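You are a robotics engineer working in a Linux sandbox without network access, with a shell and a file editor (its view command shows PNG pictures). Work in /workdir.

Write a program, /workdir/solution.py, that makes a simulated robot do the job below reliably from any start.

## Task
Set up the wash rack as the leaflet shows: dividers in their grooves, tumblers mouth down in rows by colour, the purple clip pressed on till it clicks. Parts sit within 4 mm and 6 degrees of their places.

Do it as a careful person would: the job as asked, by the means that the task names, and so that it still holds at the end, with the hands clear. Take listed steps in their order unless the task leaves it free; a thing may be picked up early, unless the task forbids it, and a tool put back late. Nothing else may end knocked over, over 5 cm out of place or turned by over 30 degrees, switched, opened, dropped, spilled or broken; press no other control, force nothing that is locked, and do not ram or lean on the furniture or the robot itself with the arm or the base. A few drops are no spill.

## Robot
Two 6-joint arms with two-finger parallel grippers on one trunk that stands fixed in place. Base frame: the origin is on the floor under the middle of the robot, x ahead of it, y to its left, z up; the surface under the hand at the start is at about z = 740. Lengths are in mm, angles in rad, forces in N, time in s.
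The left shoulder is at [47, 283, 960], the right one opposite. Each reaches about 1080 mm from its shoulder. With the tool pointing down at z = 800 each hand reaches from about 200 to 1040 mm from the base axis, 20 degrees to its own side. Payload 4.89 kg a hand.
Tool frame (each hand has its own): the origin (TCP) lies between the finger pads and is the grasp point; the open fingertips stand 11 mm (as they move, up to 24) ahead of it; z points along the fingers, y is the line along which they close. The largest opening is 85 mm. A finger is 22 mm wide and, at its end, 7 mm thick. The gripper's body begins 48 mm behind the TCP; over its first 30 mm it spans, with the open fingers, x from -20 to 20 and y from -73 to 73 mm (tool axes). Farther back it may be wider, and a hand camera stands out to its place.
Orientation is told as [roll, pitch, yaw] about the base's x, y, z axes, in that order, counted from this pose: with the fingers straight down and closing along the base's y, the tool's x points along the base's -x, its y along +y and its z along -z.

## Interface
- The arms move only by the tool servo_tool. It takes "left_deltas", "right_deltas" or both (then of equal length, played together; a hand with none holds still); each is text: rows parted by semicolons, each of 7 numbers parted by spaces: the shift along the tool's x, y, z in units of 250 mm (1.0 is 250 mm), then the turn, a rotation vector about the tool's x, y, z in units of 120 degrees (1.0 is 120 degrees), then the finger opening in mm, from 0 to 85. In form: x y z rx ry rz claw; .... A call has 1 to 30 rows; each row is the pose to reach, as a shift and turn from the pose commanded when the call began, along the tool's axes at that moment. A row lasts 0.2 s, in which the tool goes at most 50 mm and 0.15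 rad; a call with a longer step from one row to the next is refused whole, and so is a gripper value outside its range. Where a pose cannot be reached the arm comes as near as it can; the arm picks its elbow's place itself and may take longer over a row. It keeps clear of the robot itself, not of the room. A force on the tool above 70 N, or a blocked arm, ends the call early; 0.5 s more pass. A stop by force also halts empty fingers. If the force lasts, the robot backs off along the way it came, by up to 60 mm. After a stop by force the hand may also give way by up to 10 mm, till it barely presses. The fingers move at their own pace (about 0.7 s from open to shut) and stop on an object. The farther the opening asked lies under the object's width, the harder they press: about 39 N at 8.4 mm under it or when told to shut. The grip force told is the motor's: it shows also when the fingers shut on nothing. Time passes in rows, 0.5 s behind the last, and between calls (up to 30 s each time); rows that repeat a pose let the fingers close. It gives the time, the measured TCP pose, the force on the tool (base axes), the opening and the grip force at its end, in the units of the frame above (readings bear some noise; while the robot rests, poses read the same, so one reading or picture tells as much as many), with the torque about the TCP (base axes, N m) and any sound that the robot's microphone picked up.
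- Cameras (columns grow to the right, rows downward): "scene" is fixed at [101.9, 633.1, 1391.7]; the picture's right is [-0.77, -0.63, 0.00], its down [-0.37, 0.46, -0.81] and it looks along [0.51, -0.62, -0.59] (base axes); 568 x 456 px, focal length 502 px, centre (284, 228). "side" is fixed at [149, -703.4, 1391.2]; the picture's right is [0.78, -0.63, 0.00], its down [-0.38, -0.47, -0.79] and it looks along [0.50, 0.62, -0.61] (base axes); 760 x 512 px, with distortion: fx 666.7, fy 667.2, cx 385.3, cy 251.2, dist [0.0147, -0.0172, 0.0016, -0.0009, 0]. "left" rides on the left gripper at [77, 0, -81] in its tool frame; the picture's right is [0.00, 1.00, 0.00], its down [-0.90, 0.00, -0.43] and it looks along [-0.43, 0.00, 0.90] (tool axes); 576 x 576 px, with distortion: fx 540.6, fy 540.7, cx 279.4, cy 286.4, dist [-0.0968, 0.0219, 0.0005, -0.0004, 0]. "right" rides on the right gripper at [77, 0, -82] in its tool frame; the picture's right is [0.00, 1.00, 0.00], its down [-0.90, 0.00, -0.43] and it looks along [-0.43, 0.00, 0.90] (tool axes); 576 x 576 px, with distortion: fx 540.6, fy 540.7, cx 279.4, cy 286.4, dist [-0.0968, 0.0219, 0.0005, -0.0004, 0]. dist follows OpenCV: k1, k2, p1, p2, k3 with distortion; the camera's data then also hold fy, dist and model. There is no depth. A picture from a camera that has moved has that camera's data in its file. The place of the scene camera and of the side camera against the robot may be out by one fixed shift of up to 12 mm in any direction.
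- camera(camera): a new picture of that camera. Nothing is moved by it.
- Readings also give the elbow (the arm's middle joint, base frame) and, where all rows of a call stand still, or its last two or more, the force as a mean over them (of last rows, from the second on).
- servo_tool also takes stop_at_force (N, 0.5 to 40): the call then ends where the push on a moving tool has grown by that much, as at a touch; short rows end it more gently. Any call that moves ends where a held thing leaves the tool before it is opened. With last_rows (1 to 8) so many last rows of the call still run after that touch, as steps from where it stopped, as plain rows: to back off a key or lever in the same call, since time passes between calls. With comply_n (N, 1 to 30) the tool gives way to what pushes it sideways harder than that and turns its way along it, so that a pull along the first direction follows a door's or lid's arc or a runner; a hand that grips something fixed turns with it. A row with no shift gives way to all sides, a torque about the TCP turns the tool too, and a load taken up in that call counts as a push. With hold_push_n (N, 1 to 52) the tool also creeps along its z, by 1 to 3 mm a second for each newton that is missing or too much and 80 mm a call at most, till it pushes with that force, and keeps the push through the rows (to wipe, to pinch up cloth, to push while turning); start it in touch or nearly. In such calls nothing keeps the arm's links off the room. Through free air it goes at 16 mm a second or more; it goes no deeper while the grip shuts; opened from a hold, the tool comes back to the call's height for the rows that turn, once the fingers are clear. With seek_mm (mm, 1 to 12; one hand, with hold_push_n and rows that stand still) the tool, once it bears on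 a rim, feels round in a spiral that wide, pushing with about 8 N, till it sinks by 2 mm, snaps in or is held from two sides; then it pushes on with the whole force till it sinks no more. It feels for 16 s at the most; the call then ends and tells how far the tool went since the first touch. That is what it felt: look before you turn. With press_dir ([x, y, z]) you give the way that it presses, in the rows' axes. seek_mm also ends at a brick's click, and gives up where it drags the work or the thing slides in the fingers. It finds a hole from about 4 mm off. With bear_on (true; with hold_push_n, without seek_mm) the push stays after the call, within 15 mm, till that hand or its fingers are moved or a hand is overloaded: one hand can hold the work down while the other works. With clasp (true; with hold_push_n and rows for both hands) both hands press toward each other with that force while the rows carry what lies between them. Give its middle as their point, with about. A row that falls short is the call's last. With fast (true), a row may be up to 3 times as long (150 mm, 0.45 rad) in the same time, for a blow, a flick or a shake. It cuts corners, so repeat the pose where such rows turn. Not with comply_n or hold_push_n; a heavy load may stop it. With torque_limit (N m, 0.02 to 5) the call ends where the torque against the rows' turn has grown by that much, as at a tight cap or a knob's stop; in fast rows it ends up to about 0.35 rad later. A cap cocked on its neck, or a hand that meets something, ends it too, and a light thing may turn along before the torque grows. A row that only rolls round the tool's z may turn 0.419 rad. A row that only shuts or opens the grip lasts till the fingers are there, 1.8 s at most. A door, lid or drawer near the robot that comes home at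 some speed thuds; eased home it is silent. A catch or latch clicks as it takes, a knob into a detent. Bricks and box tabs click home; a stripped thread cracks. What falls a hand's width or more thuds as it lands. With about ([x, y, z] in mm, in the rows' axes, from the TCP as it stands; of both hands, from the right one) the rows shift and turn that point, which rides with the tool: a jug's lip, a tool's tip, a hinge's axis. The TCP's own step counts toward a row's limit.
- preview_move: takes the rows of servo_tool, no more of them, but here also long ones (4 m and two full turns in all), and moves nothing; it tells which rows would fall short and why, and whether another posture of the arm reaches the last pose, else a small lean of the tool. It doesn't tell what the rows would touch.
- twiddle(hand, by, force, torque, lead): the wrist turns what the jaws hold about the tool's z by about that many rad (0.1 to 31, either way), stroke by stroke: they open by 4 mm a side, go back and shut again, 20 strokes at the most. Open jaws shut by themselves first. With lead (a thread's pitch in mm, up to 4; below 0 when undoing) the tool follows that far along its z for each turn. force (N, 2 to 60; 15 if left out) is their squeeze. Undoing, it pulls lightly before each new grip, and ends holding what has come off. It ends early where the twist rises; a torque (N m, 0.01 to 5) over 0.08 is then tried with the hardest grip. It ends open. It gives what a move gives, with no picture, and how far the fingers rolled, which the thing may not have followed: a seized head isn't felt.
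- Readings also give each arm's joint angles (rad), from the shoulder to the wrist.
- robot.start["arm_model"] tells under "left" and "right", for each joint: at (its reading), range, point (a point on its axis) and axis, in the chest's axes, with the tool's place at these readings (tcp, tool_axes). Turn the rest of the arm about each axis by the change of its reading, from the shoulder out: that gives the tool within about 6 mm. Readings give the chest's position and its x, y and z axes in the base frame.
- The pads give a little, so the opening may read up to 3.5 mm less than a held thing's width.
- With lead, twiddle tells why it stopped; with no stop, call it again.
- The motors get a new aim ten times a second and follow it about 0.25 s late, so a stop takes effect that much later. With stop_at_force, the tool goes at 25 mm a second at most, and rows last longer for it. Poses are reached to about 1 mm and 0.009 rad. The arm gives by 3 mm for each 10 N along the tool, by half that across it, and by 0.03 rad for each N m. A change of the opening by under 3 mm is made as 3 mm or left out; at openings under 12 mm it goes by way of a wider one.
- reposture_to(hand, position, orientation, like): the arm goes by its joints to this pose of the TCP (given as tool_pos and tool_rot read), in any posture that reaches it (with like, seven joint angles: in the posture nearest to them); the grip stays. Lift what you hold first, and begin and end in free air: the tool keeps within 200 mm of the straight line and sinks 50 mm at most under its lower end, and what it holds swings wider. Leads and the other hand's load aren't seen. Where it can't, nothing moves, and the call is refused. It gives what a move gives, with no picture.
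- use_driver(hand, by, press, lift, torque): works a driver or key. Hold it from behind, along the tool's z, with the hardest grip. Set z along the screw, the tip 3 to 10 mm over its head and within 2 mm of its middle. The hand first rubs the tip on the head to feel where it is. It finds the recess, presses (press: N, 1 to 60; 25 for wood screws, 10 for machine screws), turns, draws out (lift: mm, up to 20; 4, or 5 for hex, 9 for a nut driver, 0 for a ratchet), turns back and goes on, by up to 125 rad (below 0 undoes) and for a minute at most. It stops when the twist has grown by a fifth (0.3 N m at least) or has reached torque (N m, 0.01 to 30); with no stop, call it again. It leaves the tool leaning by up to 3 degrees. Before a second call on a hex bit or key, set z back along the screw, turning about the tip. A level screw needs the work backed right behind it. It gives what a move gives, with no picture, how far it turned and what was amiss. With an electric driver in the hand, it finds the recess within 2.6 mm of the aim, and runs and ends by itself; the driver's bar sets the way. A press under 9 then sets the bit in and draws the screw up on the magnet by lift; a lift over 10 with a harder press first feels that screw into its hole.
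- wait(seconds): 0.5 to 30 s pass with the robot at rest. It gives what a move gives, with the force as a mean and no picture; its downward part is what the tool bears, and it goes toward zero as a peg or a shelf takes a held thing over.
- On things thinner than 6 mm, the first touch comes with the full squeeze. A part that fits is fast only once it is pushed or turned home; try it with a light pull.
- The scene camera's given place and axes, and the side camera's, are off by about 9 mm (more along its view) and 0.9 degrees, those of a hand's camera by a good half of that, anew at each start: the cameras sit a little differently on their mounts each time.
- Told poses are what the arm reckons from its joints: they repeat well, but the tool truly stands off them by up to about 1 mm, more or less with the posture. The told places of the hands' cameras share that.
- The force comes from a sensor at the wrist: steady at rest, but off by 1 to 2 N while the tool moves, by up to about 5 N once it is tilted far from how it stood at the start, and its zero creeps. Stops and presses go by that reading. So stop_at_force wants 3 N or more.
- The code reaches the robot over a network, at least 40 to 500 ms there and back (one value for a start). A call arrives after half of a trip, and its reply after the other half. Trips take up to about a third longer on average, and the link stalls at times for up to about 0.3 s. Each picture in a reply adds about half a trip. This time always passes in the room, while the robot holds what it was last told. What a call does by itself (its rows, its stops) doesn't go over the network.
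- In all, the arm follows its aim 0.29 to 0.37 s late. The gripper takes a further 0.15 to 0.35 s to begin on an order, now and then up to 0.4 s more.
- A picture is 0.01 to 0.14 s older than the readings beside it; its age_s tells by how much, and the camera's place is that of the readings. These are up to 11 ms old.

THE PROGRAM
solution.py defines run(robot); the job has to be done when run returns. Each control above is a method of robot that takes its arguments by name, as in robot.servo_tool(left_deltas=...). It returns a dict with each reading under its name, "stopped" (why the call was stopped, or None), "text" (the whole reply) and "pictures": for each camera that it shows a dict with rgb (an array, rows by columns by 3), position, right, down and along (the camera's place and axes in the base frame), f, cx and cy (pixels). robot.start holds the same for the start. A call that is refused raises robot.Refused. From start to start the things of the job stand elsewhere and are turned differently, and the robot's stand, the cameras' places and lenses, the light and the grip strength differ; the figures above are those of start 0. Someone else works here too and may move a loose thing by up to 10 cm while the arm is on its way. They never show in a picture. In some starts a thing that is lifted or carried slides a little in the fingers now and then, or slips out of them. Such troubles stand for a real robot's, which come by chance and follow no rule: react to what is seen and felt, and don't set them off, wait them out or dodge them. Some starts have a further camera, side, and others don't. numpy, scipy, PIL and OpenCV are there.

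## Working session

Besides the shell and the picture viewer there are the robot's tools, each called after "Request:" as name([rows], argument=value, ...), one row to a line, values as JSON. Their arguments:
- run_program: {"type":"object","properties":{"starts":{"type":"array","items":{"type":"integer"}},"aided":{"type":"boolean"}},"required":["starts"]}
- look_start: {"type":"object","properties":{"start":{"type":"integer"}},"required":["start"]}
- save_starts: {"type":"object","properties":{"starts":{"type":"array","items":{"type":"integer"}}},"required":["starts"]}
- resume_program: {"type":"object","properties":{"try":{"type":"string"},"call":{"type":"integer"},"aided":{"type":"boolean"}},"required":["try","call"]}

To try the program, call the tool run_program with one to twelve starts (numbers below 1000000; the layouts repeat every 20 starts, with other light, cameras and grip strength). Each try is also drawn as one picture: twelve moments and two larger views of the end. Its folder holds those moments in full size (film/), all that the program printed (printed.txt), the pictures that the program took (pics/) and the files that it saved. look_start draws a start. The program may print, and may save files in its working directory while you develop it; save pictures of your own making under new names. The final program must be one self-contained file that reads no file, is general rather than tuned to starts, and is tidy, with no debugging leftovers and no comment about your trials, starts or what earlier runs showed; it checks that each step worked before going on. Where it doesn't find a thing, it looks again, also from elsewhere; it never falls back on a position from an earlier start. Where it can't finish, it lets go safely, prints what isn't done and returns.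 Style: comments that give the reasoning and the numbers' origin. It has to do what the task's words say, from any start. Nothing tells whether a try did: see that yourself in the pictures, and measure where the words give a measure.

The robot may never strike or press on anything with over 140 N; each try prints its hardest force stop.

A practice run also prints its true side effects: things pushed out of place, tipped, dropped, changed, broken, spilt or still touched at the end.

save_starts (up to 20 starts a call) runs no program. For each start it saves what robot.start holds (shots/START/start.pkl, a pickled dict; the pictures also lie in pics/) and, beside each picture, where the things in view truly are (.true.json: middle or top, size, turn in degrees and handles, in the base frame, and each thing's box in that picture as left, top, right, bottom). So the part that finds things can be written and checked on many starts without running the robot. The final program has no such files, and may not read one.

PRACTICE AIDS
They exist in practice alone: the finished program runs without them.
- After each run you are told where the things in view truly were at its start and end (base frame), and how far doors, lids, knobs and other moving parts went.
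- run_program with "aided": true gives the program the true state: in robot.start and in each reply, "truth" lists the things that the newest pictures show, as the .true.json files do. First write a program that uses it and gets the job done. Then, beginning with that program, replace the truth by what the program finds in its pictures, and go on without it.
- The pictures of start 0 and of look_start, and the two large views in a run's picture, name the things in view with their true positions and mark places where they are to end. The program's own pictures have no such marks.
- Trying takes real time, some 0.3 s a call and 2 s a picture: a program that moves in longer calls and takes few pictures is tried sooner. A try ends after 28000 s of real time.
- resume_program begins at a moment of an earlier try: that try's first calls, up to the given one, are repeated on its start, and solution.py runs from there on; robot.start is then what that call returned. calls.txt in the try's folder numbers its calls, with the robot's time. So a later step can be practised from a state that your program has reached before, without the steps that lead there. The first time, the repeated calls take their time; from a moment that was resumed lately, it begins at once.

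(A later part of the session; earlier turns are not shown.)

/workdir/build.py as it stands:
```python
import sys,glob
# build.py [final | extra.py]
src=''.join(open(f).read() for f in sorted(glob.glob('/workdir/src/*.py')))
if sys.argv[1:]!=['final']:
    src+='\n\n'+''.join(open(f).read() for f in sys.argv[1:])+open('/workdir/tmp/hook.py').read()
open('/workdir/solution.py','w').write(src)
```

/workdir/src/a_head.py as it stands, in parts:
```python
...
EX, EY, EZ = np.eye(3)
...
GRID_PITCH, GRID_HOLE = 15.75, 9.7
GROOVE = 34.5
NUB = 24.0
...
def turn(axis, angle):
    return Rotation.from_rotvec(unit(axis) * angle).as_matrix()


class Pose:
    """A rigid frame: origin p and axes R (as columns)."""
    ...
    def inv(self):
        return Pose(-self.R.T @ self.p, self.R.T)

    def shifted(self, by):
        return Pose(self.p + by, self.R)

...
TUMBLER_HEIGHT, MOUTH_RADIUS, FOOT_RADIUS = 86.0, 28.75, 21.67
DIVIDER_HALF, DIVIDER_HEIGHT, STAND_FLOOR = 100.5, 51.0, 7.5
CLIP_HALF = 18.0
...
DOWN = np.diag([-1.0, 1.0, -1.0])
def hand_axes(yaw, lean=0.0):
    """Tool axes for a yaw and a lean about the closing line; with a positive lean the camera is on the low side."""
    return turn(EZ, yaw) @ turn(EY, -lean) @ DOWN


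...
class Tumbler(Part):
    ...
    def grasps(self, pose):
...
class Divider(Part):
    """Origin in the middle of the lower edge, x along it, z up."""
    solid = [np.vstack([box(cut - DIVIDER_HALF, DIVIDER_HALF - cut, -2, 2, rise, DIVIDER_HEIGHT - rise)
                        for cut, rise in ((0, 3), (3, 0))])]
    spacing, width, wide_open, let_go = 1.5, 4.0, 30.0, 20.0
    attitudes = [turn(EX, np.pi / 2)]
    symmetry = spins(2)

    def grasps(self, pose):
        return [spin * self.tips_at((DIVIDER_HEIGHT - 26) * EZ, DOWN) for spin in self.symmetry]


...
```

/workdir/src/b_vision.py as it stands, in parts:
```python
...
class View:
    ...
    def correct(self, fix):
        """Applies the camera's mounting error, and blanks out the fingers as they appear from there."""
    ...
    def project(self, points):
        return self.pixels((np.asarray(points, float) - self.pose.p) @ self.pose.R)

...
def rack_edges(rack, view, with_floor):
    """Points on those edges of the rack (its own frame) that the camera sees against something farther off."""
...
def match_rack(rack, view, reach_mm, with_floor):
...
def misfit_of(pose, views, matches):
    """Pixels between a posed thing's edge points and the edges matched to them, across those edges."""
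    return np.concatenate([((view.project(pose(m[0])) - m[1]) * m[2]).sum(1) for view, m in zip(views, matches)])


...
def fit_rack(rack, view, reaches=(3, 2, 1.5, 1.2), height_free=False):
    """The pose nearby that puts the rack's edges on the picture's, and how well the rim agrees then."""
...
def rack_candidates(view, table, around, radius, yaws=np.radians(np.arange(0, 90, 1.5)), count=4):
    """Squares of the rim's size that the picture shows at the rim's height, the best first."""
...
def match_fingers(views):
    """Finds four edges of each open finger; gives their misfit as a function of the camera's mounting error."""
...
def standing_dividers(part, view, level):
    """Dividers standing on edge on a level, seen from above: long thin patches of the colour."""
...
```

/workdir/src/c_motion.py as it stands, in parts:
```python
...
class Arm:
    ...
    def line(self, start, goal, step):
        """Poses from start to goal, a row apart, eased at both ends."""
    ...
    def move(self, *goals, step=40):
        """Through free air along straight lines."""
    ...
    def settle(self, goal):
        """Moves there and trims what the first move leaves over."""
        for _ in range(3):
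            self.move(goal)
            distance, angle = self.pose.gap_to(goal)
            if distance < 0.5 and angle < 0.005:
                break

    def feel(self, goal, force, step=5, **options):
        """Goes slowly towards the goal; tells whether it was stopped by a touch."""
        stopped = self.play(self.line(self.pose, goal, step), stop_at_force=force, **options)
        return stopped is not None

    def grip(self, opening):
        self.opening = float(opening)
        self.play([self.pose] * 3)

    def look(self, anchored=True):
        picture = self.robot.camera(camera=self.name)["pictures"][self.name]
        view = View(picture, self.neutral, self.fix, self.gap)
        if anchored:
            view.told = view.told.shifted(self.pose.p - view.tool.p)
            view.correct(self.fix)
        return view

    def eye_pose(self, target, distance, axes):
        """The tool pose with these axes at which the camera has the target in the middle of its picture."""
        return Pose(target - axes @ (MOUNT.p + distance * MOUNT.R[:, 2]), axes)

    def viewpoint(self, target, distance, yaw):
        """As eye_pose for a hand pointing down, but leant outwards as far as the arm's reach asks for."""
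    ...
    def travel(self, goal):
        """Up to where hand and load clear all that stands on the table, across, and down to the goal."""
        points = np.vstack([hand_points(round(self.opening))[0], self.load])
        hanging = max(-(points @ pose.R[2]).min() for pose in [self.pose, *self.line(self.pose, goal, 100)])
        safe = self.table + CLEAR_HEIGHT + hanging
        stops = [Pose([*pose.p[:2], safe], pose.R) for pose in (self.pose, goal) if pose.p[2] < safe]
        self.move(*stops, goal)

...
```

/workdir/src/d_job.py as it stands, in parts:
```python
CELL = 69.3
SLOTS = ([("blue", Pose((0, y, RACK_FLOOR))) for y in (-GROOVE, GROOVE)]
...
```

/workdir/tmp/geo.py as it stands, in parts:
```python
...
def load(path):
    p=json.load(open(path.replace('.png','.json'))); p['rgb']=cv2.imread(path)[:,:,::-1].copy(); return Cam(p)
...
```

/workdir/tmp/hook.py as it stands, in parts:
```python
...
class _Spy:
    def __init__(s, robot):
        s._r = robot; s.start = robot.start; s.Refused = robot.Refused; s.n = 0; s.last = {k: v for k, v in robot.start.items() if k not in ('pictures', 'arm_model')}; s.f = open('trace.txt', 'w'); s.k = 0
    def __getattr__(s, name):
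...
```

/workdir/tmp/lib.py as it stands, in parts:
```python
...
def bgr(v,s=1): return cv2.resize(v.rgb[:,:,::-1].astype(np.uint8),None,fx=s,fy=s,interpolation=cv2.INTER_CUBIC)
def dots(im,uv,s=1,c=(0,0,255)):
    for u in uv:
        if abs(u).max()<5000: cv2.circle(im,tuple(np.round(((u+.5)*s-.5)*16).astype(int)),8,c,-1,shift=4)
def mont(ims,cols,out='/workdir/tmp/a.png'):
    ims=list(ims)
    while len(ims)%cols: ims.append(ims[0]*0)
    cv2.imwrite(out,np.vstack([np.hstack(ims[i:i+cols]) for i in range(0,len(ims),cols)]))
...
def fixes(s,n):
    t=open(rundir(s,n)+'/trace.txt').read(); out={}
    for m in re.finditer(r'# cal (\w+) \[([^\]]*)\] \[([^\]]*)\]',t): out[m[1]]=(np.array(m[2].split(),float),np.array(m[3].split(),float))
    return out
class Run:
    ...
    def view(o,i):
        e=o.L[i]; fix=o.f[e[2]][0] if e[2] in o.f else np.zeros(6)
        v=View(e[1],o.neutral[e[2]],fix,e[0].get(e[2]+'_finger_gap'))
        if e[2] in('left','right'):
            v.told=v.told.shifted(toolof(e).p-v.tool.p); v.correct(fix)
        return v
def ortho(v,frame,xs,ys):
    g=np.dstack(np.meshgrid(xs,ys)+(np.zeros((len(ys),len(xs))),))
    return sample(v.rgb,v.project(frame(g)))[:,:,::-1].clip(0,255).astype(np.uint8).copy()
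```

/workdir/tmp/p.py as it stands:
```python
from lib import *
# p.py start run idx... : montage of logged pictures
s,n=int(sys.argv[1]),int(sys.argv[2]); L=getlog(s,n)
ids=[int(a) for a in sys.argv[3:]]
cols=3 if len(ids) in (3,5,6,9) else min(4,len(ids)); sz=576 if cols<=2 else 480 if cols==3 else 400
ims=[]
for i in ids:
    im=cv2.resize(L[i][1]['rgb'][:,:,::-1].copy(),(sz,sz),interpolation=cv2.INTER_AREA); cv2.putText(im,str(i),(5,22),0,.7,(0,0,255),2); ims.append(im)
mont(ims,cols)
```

View /workdir/tmp/a.png

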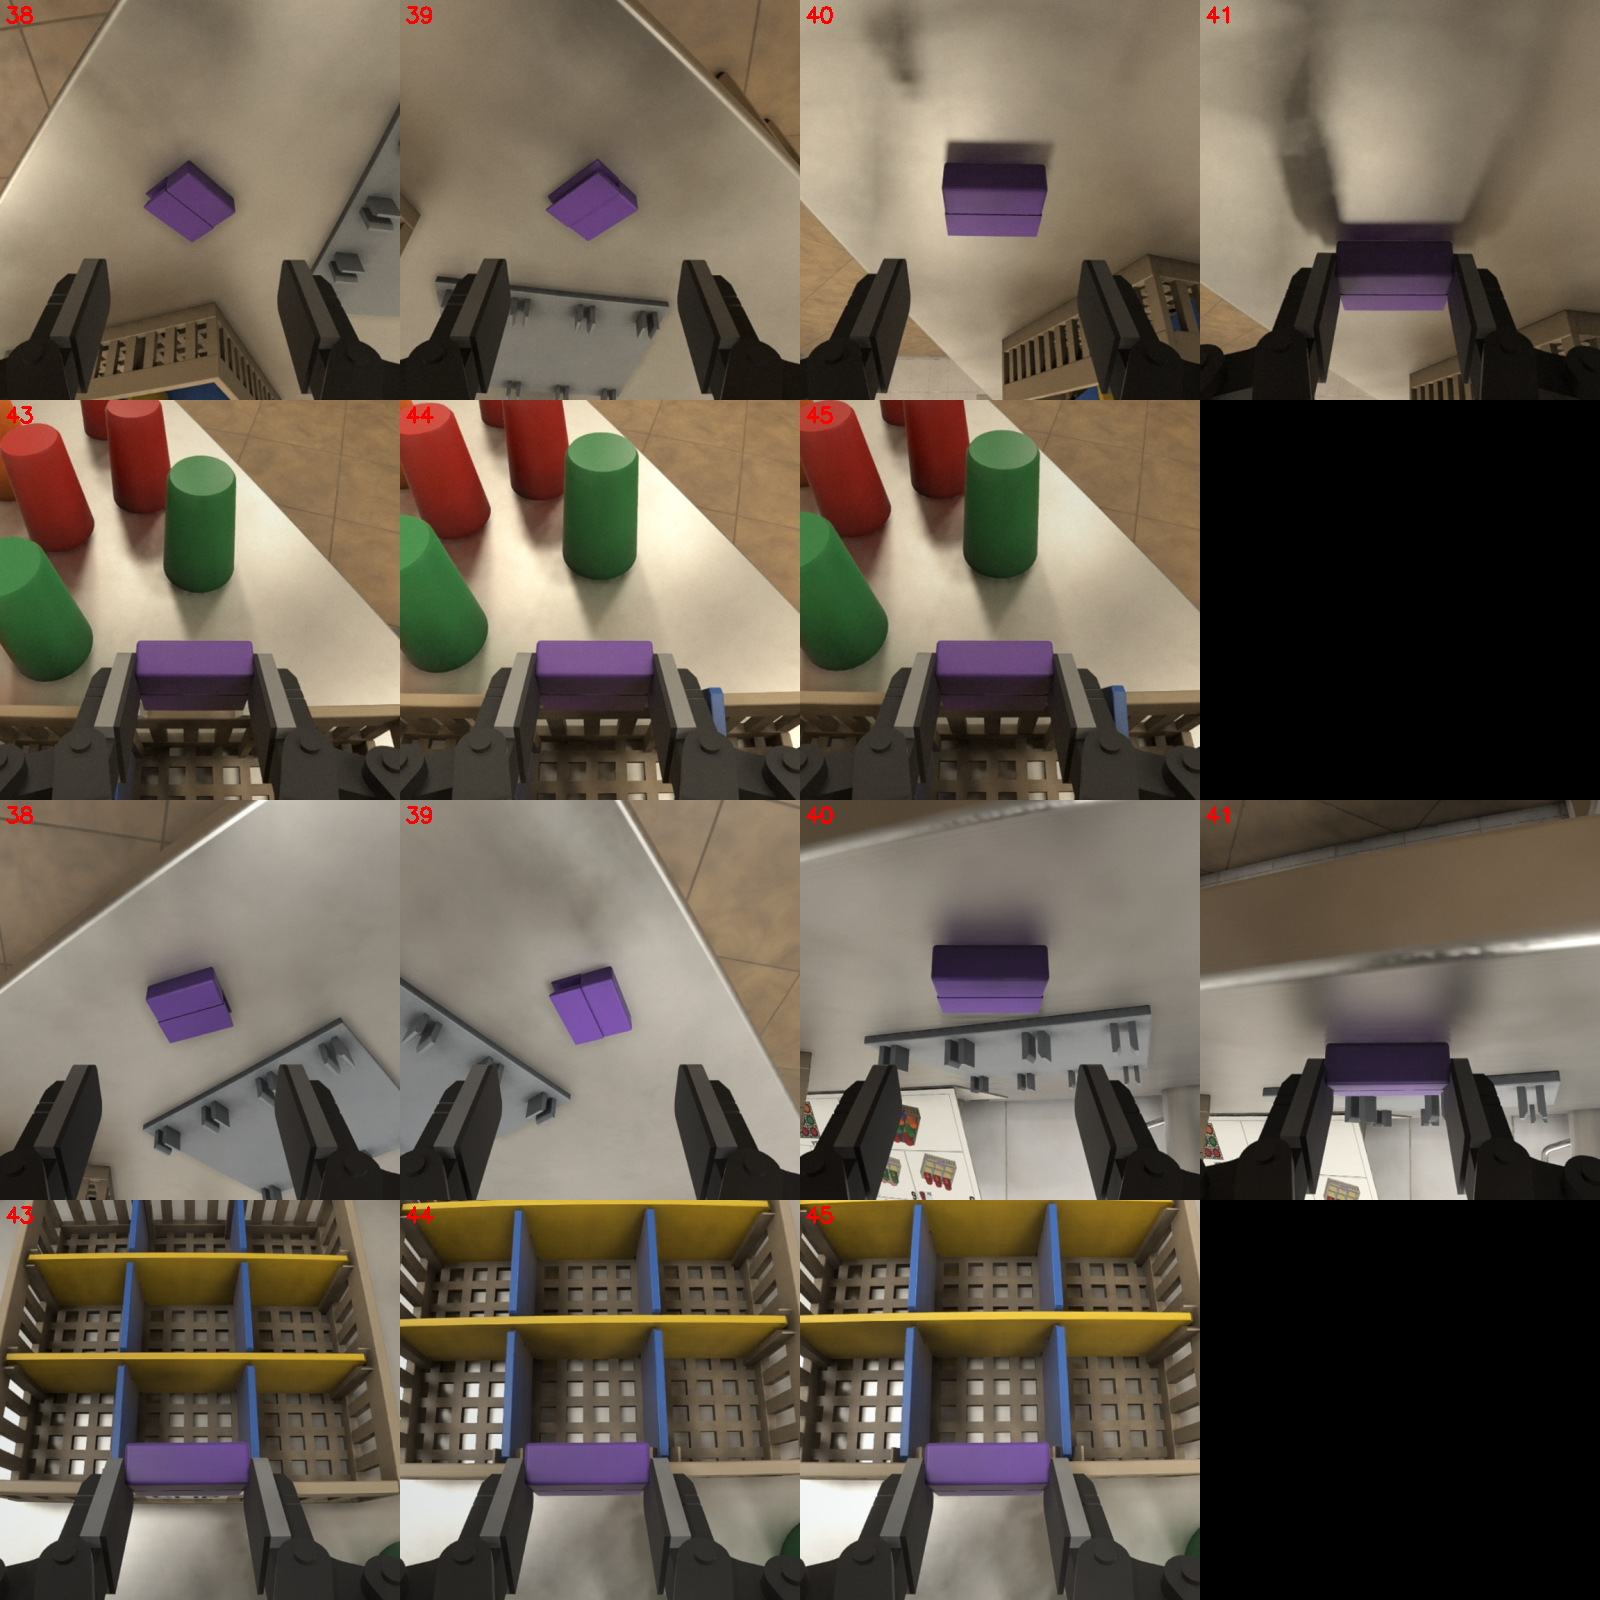

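```bash
cd /workdir; sed -i "s/s._r = robot; s.start = robot.start;/s._r = robot; s.start = dict(pickle.load(open('\/workdir\/shots\/0\/start.pkl','rb')), **robot.start) if 'arm_model' not in robot.start else robot.start;/" tmp/hook.py; python - <<'E'
import pickle
for s in (0,1,6,16):
    d=pickle.load(open(f'/workdir/shots/{s}/start.pkl','rb')); print(d['chest position'],d['arm_model']['left']['point'][0])
E
sed -i "s/dict(pickle.load(open('\/workdir\/shots\/0\/start.pkl','rb')), \*\*robot.start)/dict(robot.start, arm_model={'left':{'point':[[60,420,0]]},'right':{'point':[[60,-420,0]]}})/" tmp/hook.py
cat > tmp/x2.py <<'E'
def run(robot):
    L,R=Arm(robot,'left'),Arm(robot,'right')
    L.fix=np.array([2.36,-2.94,-1.85,1.91,-2.44,0.01]); R.fix=np.array([1.89,-3.04,-0.68,0.76,1.64,-2.95])
    rack=Pose((749.95,46.87,739.67),turn(EZ,np.radians(-130.33)))
    L.travel(L.viewpoint(rack(30*EZ),330,0)); L.look()
    for d,y,l in ((150,0.87,0),(150,0.87,-.44),(170,.87,.6),(170,-.7,.3)):
        L.travel(L.eye_pose(rack([106,0,62]),d,hand_axes(y,l))); L.look()
    L.travel(L.eye_pose(rack([-103,0,40]),230,hand_axes(.87,.4))); L.look()
    L.opening=30
    for c,p in (('blue',(783.26,350.51)),('yellow',(776.81,400.31))):
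        P=Divider(c); L.travel(Pose((620,310,1150),DOWN))
        pose=min((f for f,a in standing_dividers(P,L.look(),747.2)),key=lambda f:np.linalg.norm(f.p[:2]-p))
        g=min((pose*g for g in P.grasps(pose)),key=lambda g:g.R[0,0])
        L.travel(g.shifted(50*EZ)); L.settle(g); L.grip(0); L.move(g.shifted(80*EZ))
        L.move(Pose((560,100,1000),DOWN))
        for d,l in ((260,0.9),(260,.5)):
            R.travel(R.eye_pose(np.array([560,100,975.]),d,hand_axes(np.pi/2,l))); R.look()
        L.move(g.shifted(80*EZ)); L.settle(g.shifted(25*EZ)); L.feel(g,5); L.grip(30); L.move(g.shifted(80*EZ))
E
python build.py tmp/x2.py
```

```text
[-0.0, 0.0, 960.0] [60.0, 420.0, 0.0]
[0.1, 0.2, 960.1] [60.0, 420.0, 0.0]
[0.0, 0.1, 960.1] [60.0, 420.0, 0.0]
[0.1, -0.1, 960.2] [60.0, 420.0, 0.0]
```

Request:
resume_program(try="011_start4", call=29)

```text
start 4: the program ran to its end; ended at 121 s after 41 calls; force stops 0; side effects: none; picture: runs/012_start4/film.png
truly, at the start (base frame, mm): 
truly, at the end (base frame, mm): 
Traceback (most recent call last):
  File "solution.py", line 1115, in run
    try: _run(spy)
         ~~~~^^^^^
  File "solution.py", line 1087, in run
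    L.move(Pose((560,100,1000),DOWN))
    ~~~~~~^^^^^^^^^^^^^^^^^^^^^^^^^^^
  File "solution.py", line 713, in move
    raise Trouble(f"{self.name} hand: {stopped}")
<run_path>.Trouble: left hand: stopped in row 4 (left hand): the held thing left the tool; the commanded pose is now the measured one
```

```bash
cd /workdir/tmp; tail -22 ../runs/012_start4/trace.txt | head -13 | cut -c1-150; python p.py 4 12 1 2 3 4 5 7 8 9 0
```

```text
31 105.2 servo l [776.6, 349.8, 796.4] [0.0, 0.0, 0.112] F [-0.6, -0.2, -0.4] gap 30.0 0.1  
32 106.7 servo l [776.6, 348.9, 876.4] [0.002, 0.004, 0.121] F [-0.1, 0.1, -0.8] gap 30.0 0.0  
33 109.4 servo l [618.5, 310.2, 1148.5] [0.005, 0.0, -0.002] F [-0.3, 0.1, -0.7] gap 30.0 0.0  
34 PIC 9 left
35 112.7 servo l [776.5, 398.5, 846.6] [-0.007, -0.005, 0.113] F [-0.2, -0.8, -0.4] gap 30.0 0.1  
36 114.2 servo l [775.5, 399.7, 796.7] [0.005, 0.005, 0.122] F [-0.5, -0.3, -0.4] gap 30.0 0.0  
37 115.3 servo l [775.4, 399.8, 796.9] [0.002, -0.003, 0.113] F [-0.7, 0.1, -0.4] gap 30.0 0.1  
38 116.4 servo l [775.1, 399.9, 796.0] [-0.007, -0.002, 0.113] F [-0.5, 0.0, -0.4] gap 30.0 0.1  
39 118.3 servo l [775.1, 400.0, 796.0] [-0.005, -0.002, 0.114] F [-0.6, 0.0, -0.4] gap 3.9 21.4  
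40 120.0 servo l [775.3, 399.7, 876.3] [0.005, 0.002, 0.113] F [-0.1, -0.3, -1.3] gap 3.9 21.3  
41 121.3 servo l [705.9, 302.7, 916.6] [0.002, 0.002, 0.08] F [-0.3, 0.0, -0.6] gap 0.0 20.3  ['stopped in row 4 (left hand): the held thing left the 
Traceback (most recent call last):
  File "solution.py", line 1115, in run
```

View /workdir/tmp/a.png

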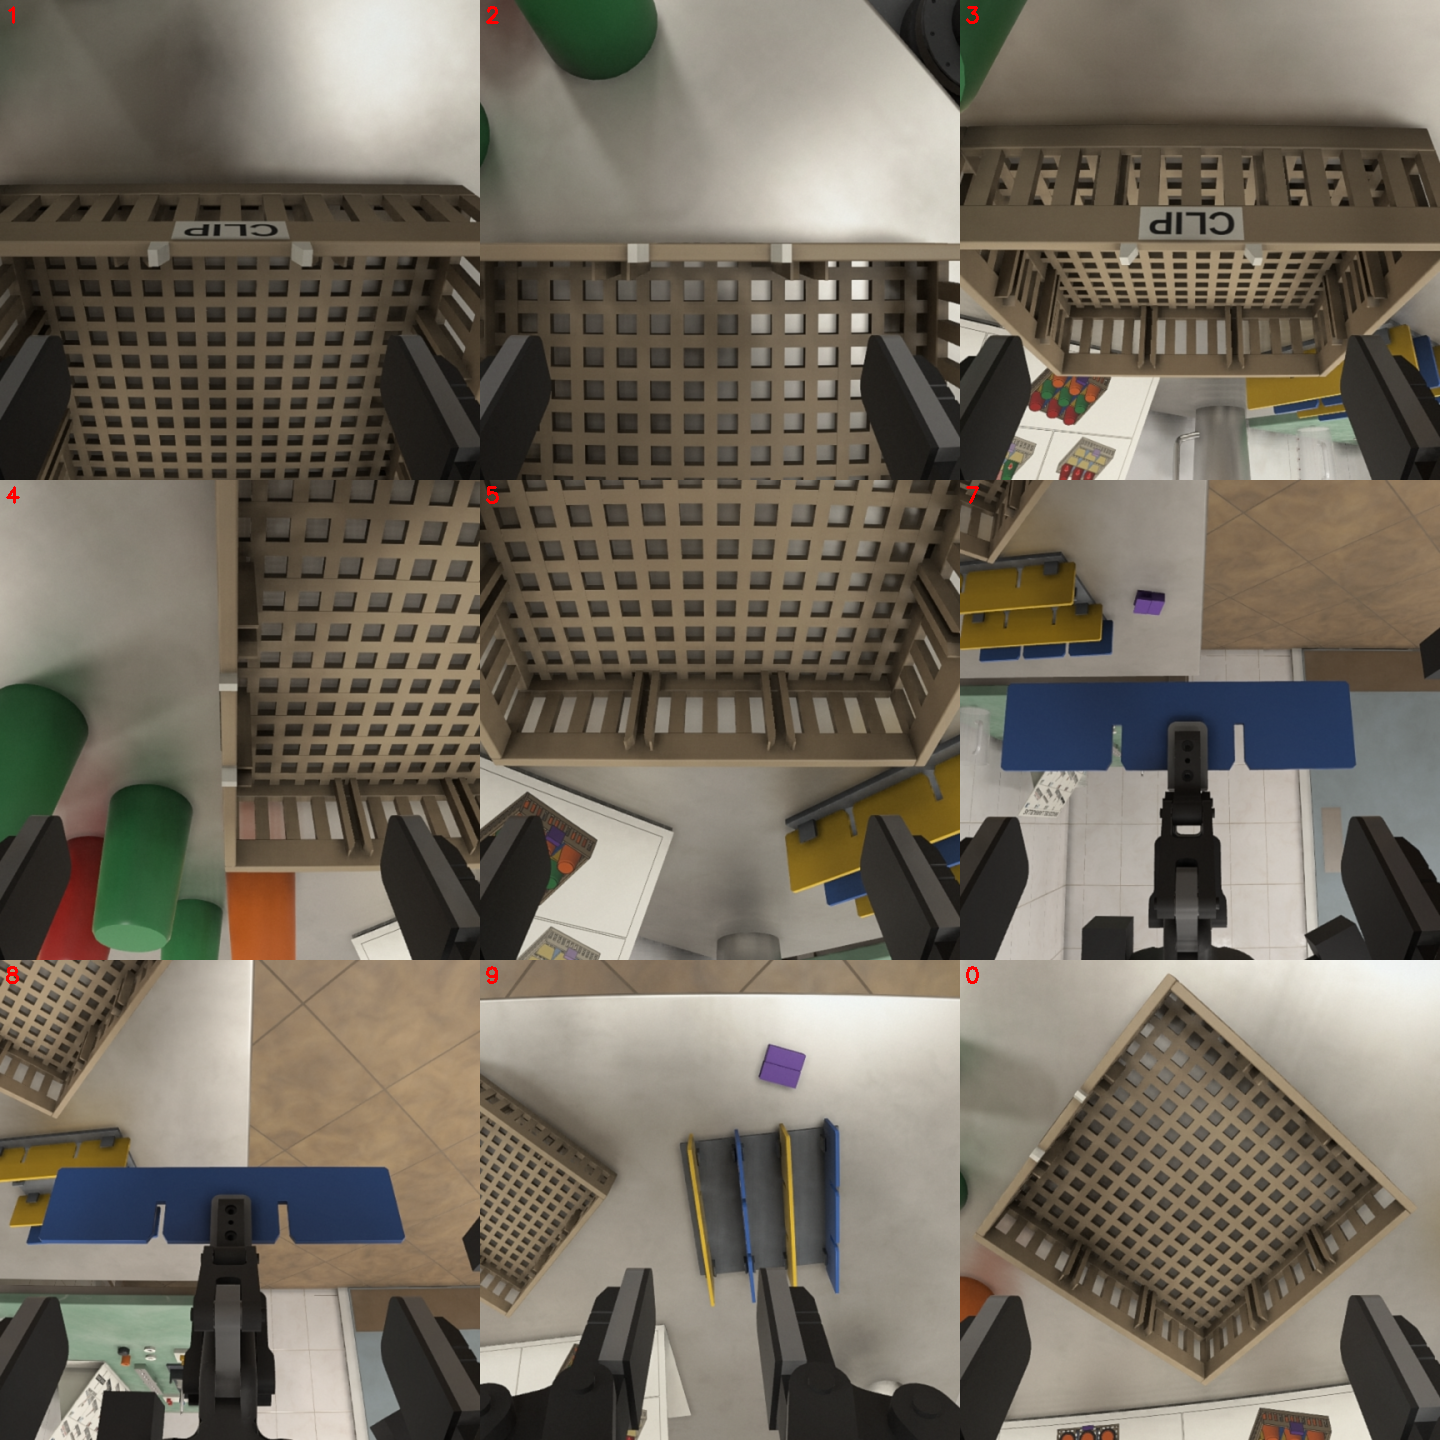

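```bash
cd /workdir/tmp; cat > t10.py <<'E'
from lib import *
R=Run(4,12); R.f=fixes(4,11)
rack=Pose((749.95,46.87,739.67),turn(EZ,np.radians(-130.33)))
rack,a=fit_rack(rack,R.view(0)); print(rack.p,a)
rows=[]
def grid(im,x0,y0,k,step=10):
    for x in range(-200,200,step): cv2.line(im,(int((x-x0)*k),0),(int((x-x0)*k),8 if x%50 else 18),(0,0,255)); cv2.line(im,(0,int((x-y0)*k)),(8 if x%50 else 18,int((x-y0)*k)),(0,0,255))
    return im
k=14
fr=rack*Pose((109,0,62),np.array([EY,-EZ,-EX]).T)
for i in (1,3): rows.append(grid(ortho(R.view(i),fr,np.arange(-55,55,1/k),np.arange(-12,10,1/k)),-55,-12,k,5))
fr=rack*Pose((106,0,62),np.array([EY,EX,-EZ]).T)
rows.append(grid(ortho(R.view(2),fr,np.arange(-55,55,1/k),np.arange(-14,6,1/k)),-55,-14,k,5))
fr=rack*Pose((-96,0,62),np.array([EY,-EZ,-EX]).T)
rows.append(grid(ortho(R.view(5),fr,np.arange(-55,55,1/k),np.arange(-5,25,1/k)),-55,-5,k,5))
e=R.L[7]; tl=Pose((560,100,1000),DOWN)
fr=Pose((560,98,1002),np.array([EX,-EZ,EY]).T)
rows.append(grid(ortho(R.view(7),fr,np.arange(-110,110,1/7),np.arange(-10,60,1/7)),-110,-10,7))
cv2.imwrite('a.png',np.vstack([r[:,:1540] for r in rows]))
E
python t10.py
```

```text
[750.02  47.39 739.67] 0.96
```

View /workdir/tmp/a.png

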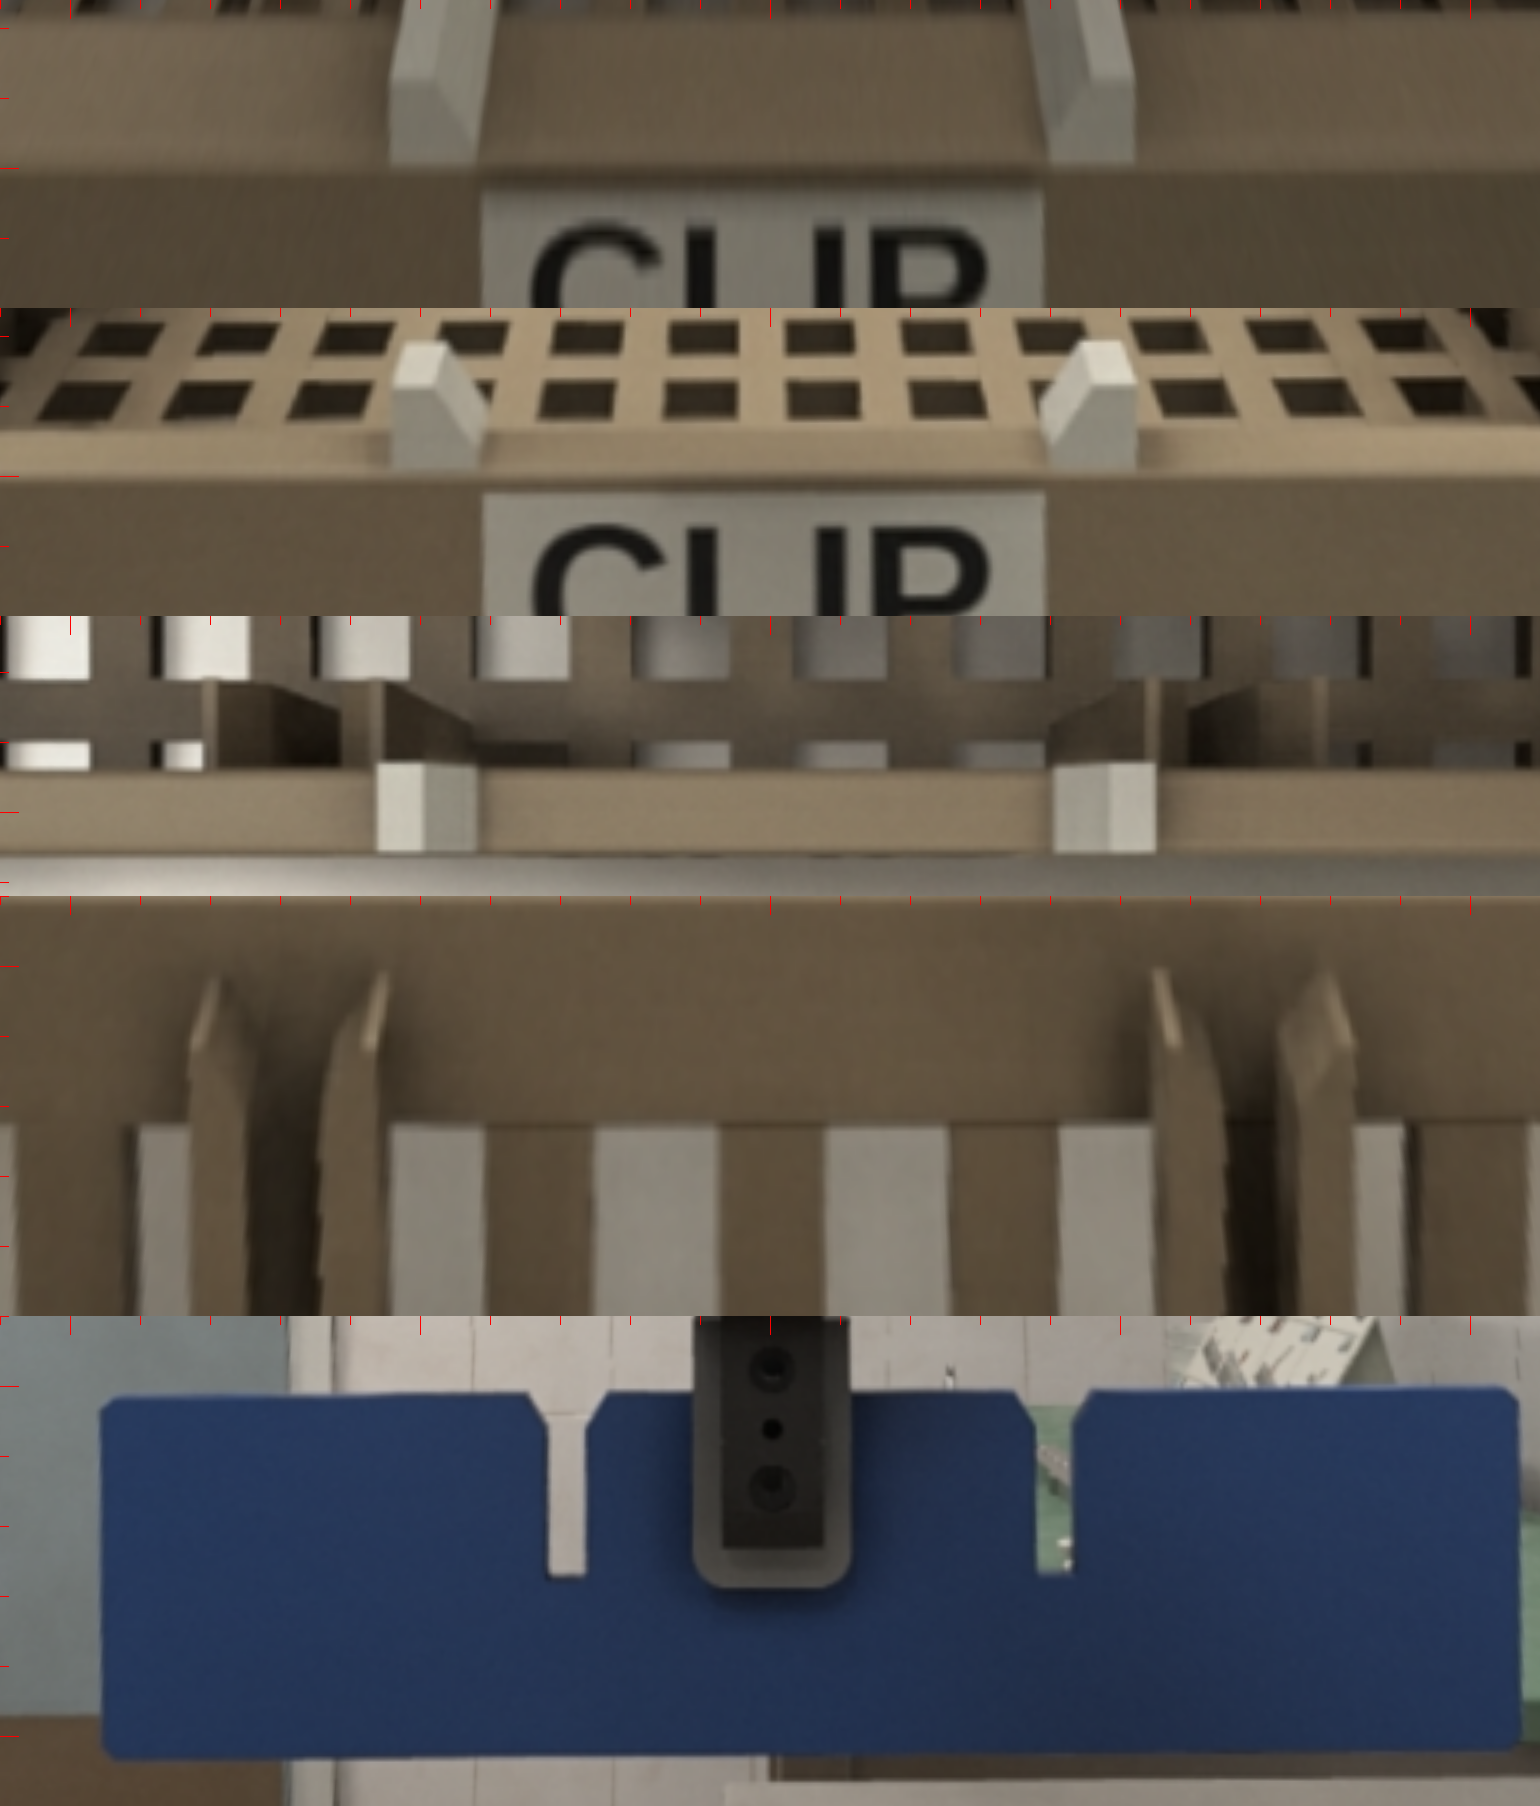

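```bash
cd /workdir/tmp; cat > t11.py <<'E'
from lib import *
R=Run(4,11)
rack0=Pose((749.95,46.87,739.67),turn(EZ,np.radians(-130.33)))
# fit length, height, lateral of the 4 placed dividers over several views
ids=[36,42,46,51]
vs=[R.view(i) for i in ids]
ims=[]
for v,i in zip(vs,ids):
    r,a=fit_rack(rack0,v,height_free=True); print(i,R.L[i][2],r.p,a,r.inv()(v.pose.p))
    im=ortho(v,r*Pose((0,0,57.5)),np.arange(-112,112,1/3.5),np.arange(-112,112,1/3.5))
    for x in (-101.5,-35,35,101.5):
        p=int(round((x+112)*3.5))
        for q in range(0,784,12): im[q:q+4,p]=(0,0,255); im[p,q:q+4]=(0,0,255)
    ims.append(im)
mont(ims,2)
E
python t11.py
```

```text
36 left [749.83  47.53 739.7 ] 0.9316770186335404 [  52.35 -134.1   328.88]
42 left [750.05  47.4  739.75] 0.9622641509433962 [  51.94 -137.45  330.06]
46 left [749.79  47.52 740.11] 0.9533678756476683 [  50.78 -135.28  328.03]
51 right [749.85  46.78 739.22] 0.9285714285714286 [139.06 -40.35 327.53]
```

View /workdir/tmp/a.png

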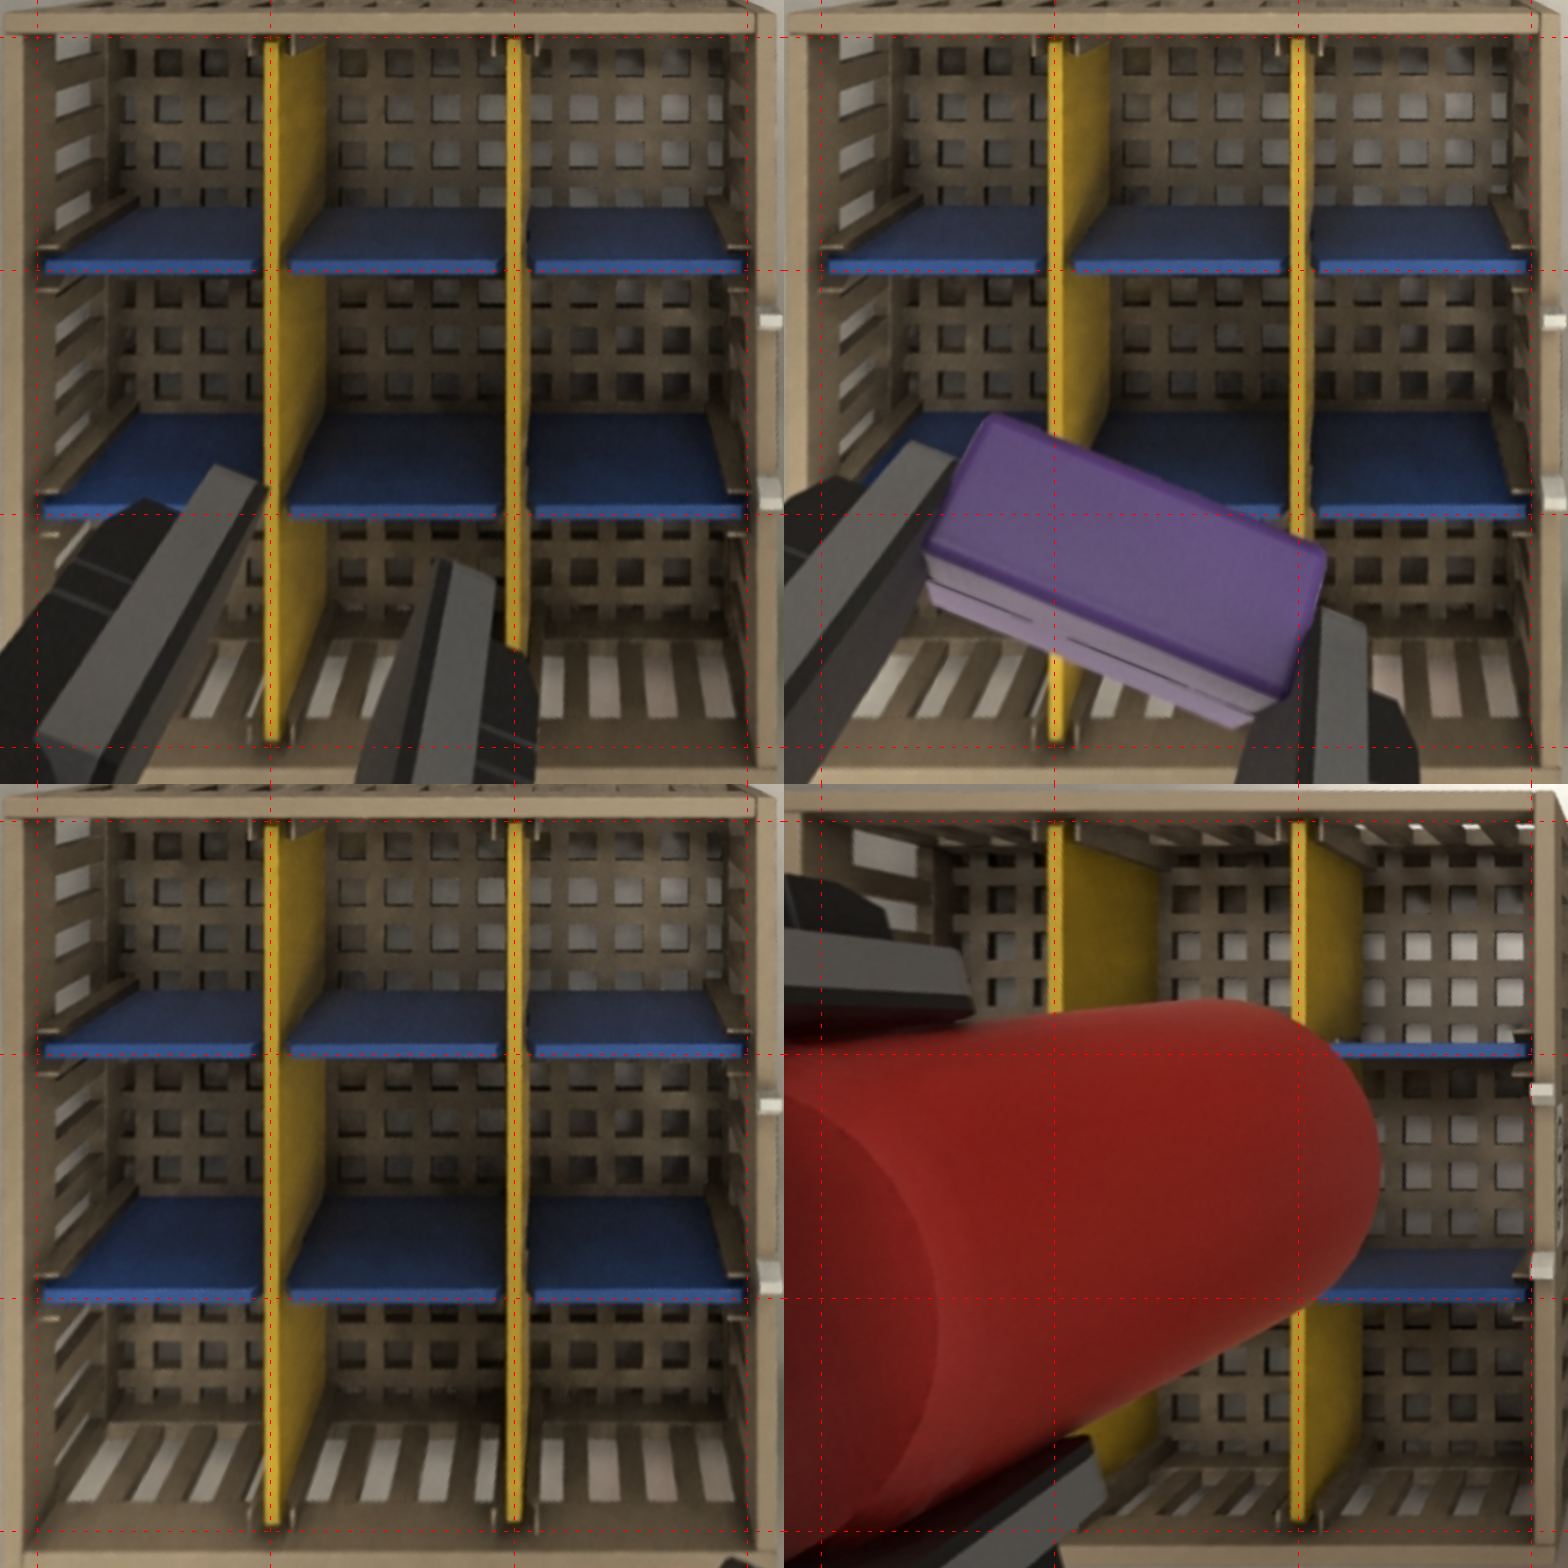

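```bash
cd /workdir; sed -i 's/^GROOVE = 34.5/GROOVE = 35.0/; s/DIVIDER_HALF, DIVIDER_HEIGHT, STAND_FLOOR = 100.5, 51.0, 7.5/DIVIDER_HALF, DIVIDER_HEIGHT, STAND_FLOOR = 101.5, 52.0, 6.5/; s/for cut, rise in ((0, 3), (3, 0))/for cut, rise in ((0, 2), (2, 0))/' src/a_head.py; sed -i 's/^CELL = 69.3/CELL = 70.0/' src/d_job.py
cd tmp; cat > t12.py <<'E'
from lib import *
R=Run(2,11); R.f={}
vs=[View(R.L[i][1],R.neutral['left'],gap=85) for i in range(1,7)]
fix=match_fingers(vs[2:])[0]; print(fix, match_fingers(vs[:1])[0])
ims=[]
true=Pose((653.4,-55.4,739.5),turn(EZ,np.radians(-11.5)))
for v in vs:
    v.correct(fix); im=bgr(v)
    fits=[fit_rack(p,v,height_free=True) for p in rack_candidates(v,740,(655,-52),20)]+[fit_rack(true,v,height_free=True)]
    out=[]
    for r,a in fits:
        m=match_rack(r,v,1.5,True); e=np.abs(misfit_of(r,[v],[m])); out.append((r.p.round(1).tolist(),round(float(a),2),int((e[~m[3]]<.8).sum())))
    print(out)
    r=max(fits[:4],key=lambda f:f[1])[0]
    dots(im,v.project(r(rack_edges(r,v,False)[0]))); ims.append(im[:,:,:])
mont([cv2.resize(i,(520,520)) for i in ims],3)
E
python t12.py
```

```text
[ 3.47  0.42 -0.63  2.37  1.91 -7.44] [ 3.49  0.47 -0.9   2.34  2.25 -6.91]
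[([656.8, -56.1, 741.3], 0.82, 478), ([656.8, -56.1, 741.4], 0.82, 479), ([654.4, -55.9, 738.9], 0.42, 158), ([653.4, -57.3, 741.9], 0.46, 155), ([651.3, -55.2, 739.7], 0.89, 371)]
[([656.0, -55.6, 740.7], 0.69, 511), ([655.9, -55.6, 740.7], 0.69, 512), ([653.1, -57.3, 738.7], 0.34, 132), ([653.9, -52.9, 738.8], 0.35, 128), ([650.1, -54.4, 740.1], 0.74, 400)]
[([655.3, -56.1, 740.4], 0.81, 523), ([655.3, -56.1, 740.4], 0.81, 522), ([655.3, -56.1, 740.4], 0.81, 523), ([652.6, -57.5, 738.6], 0.34, 111), ([656.8, -55.2, 731.2], 0.89, 45)]
[([655.9, -53.8, 740.1], 0.87, 479), ([655.9, -53.8, 740.1], 0.88, 480), ([655.9, -53.8, 740.1], 0.88, 480), ([658.2, -57.8, 739.6], 0.3, 99), ([654.9, -53.0, 732.3], 0.99, 28)]
[([658.2, -39.3, 739.5], 0.54, 495), ([658.2, -39.3, 739.5], 0.54, 497), ([658.1, -37.2, 740.5], 0.26, 93), ([661.8, -39.9, 736.9], 0.43, 119), ([655.1, -54.7, 739.5], 0.86, 509)]
[([653.3, -55.9, 740.0], 0.92, 431), ([653.3, -55.9, 740.0], 0.93, 429), ([654.3, -52.4, 740.5], 0.33, 100), ([656.5, -53.5, 739.3], 0.34, 113), ([653.3, -55.9, 740.0], 0.92, 431)]
```

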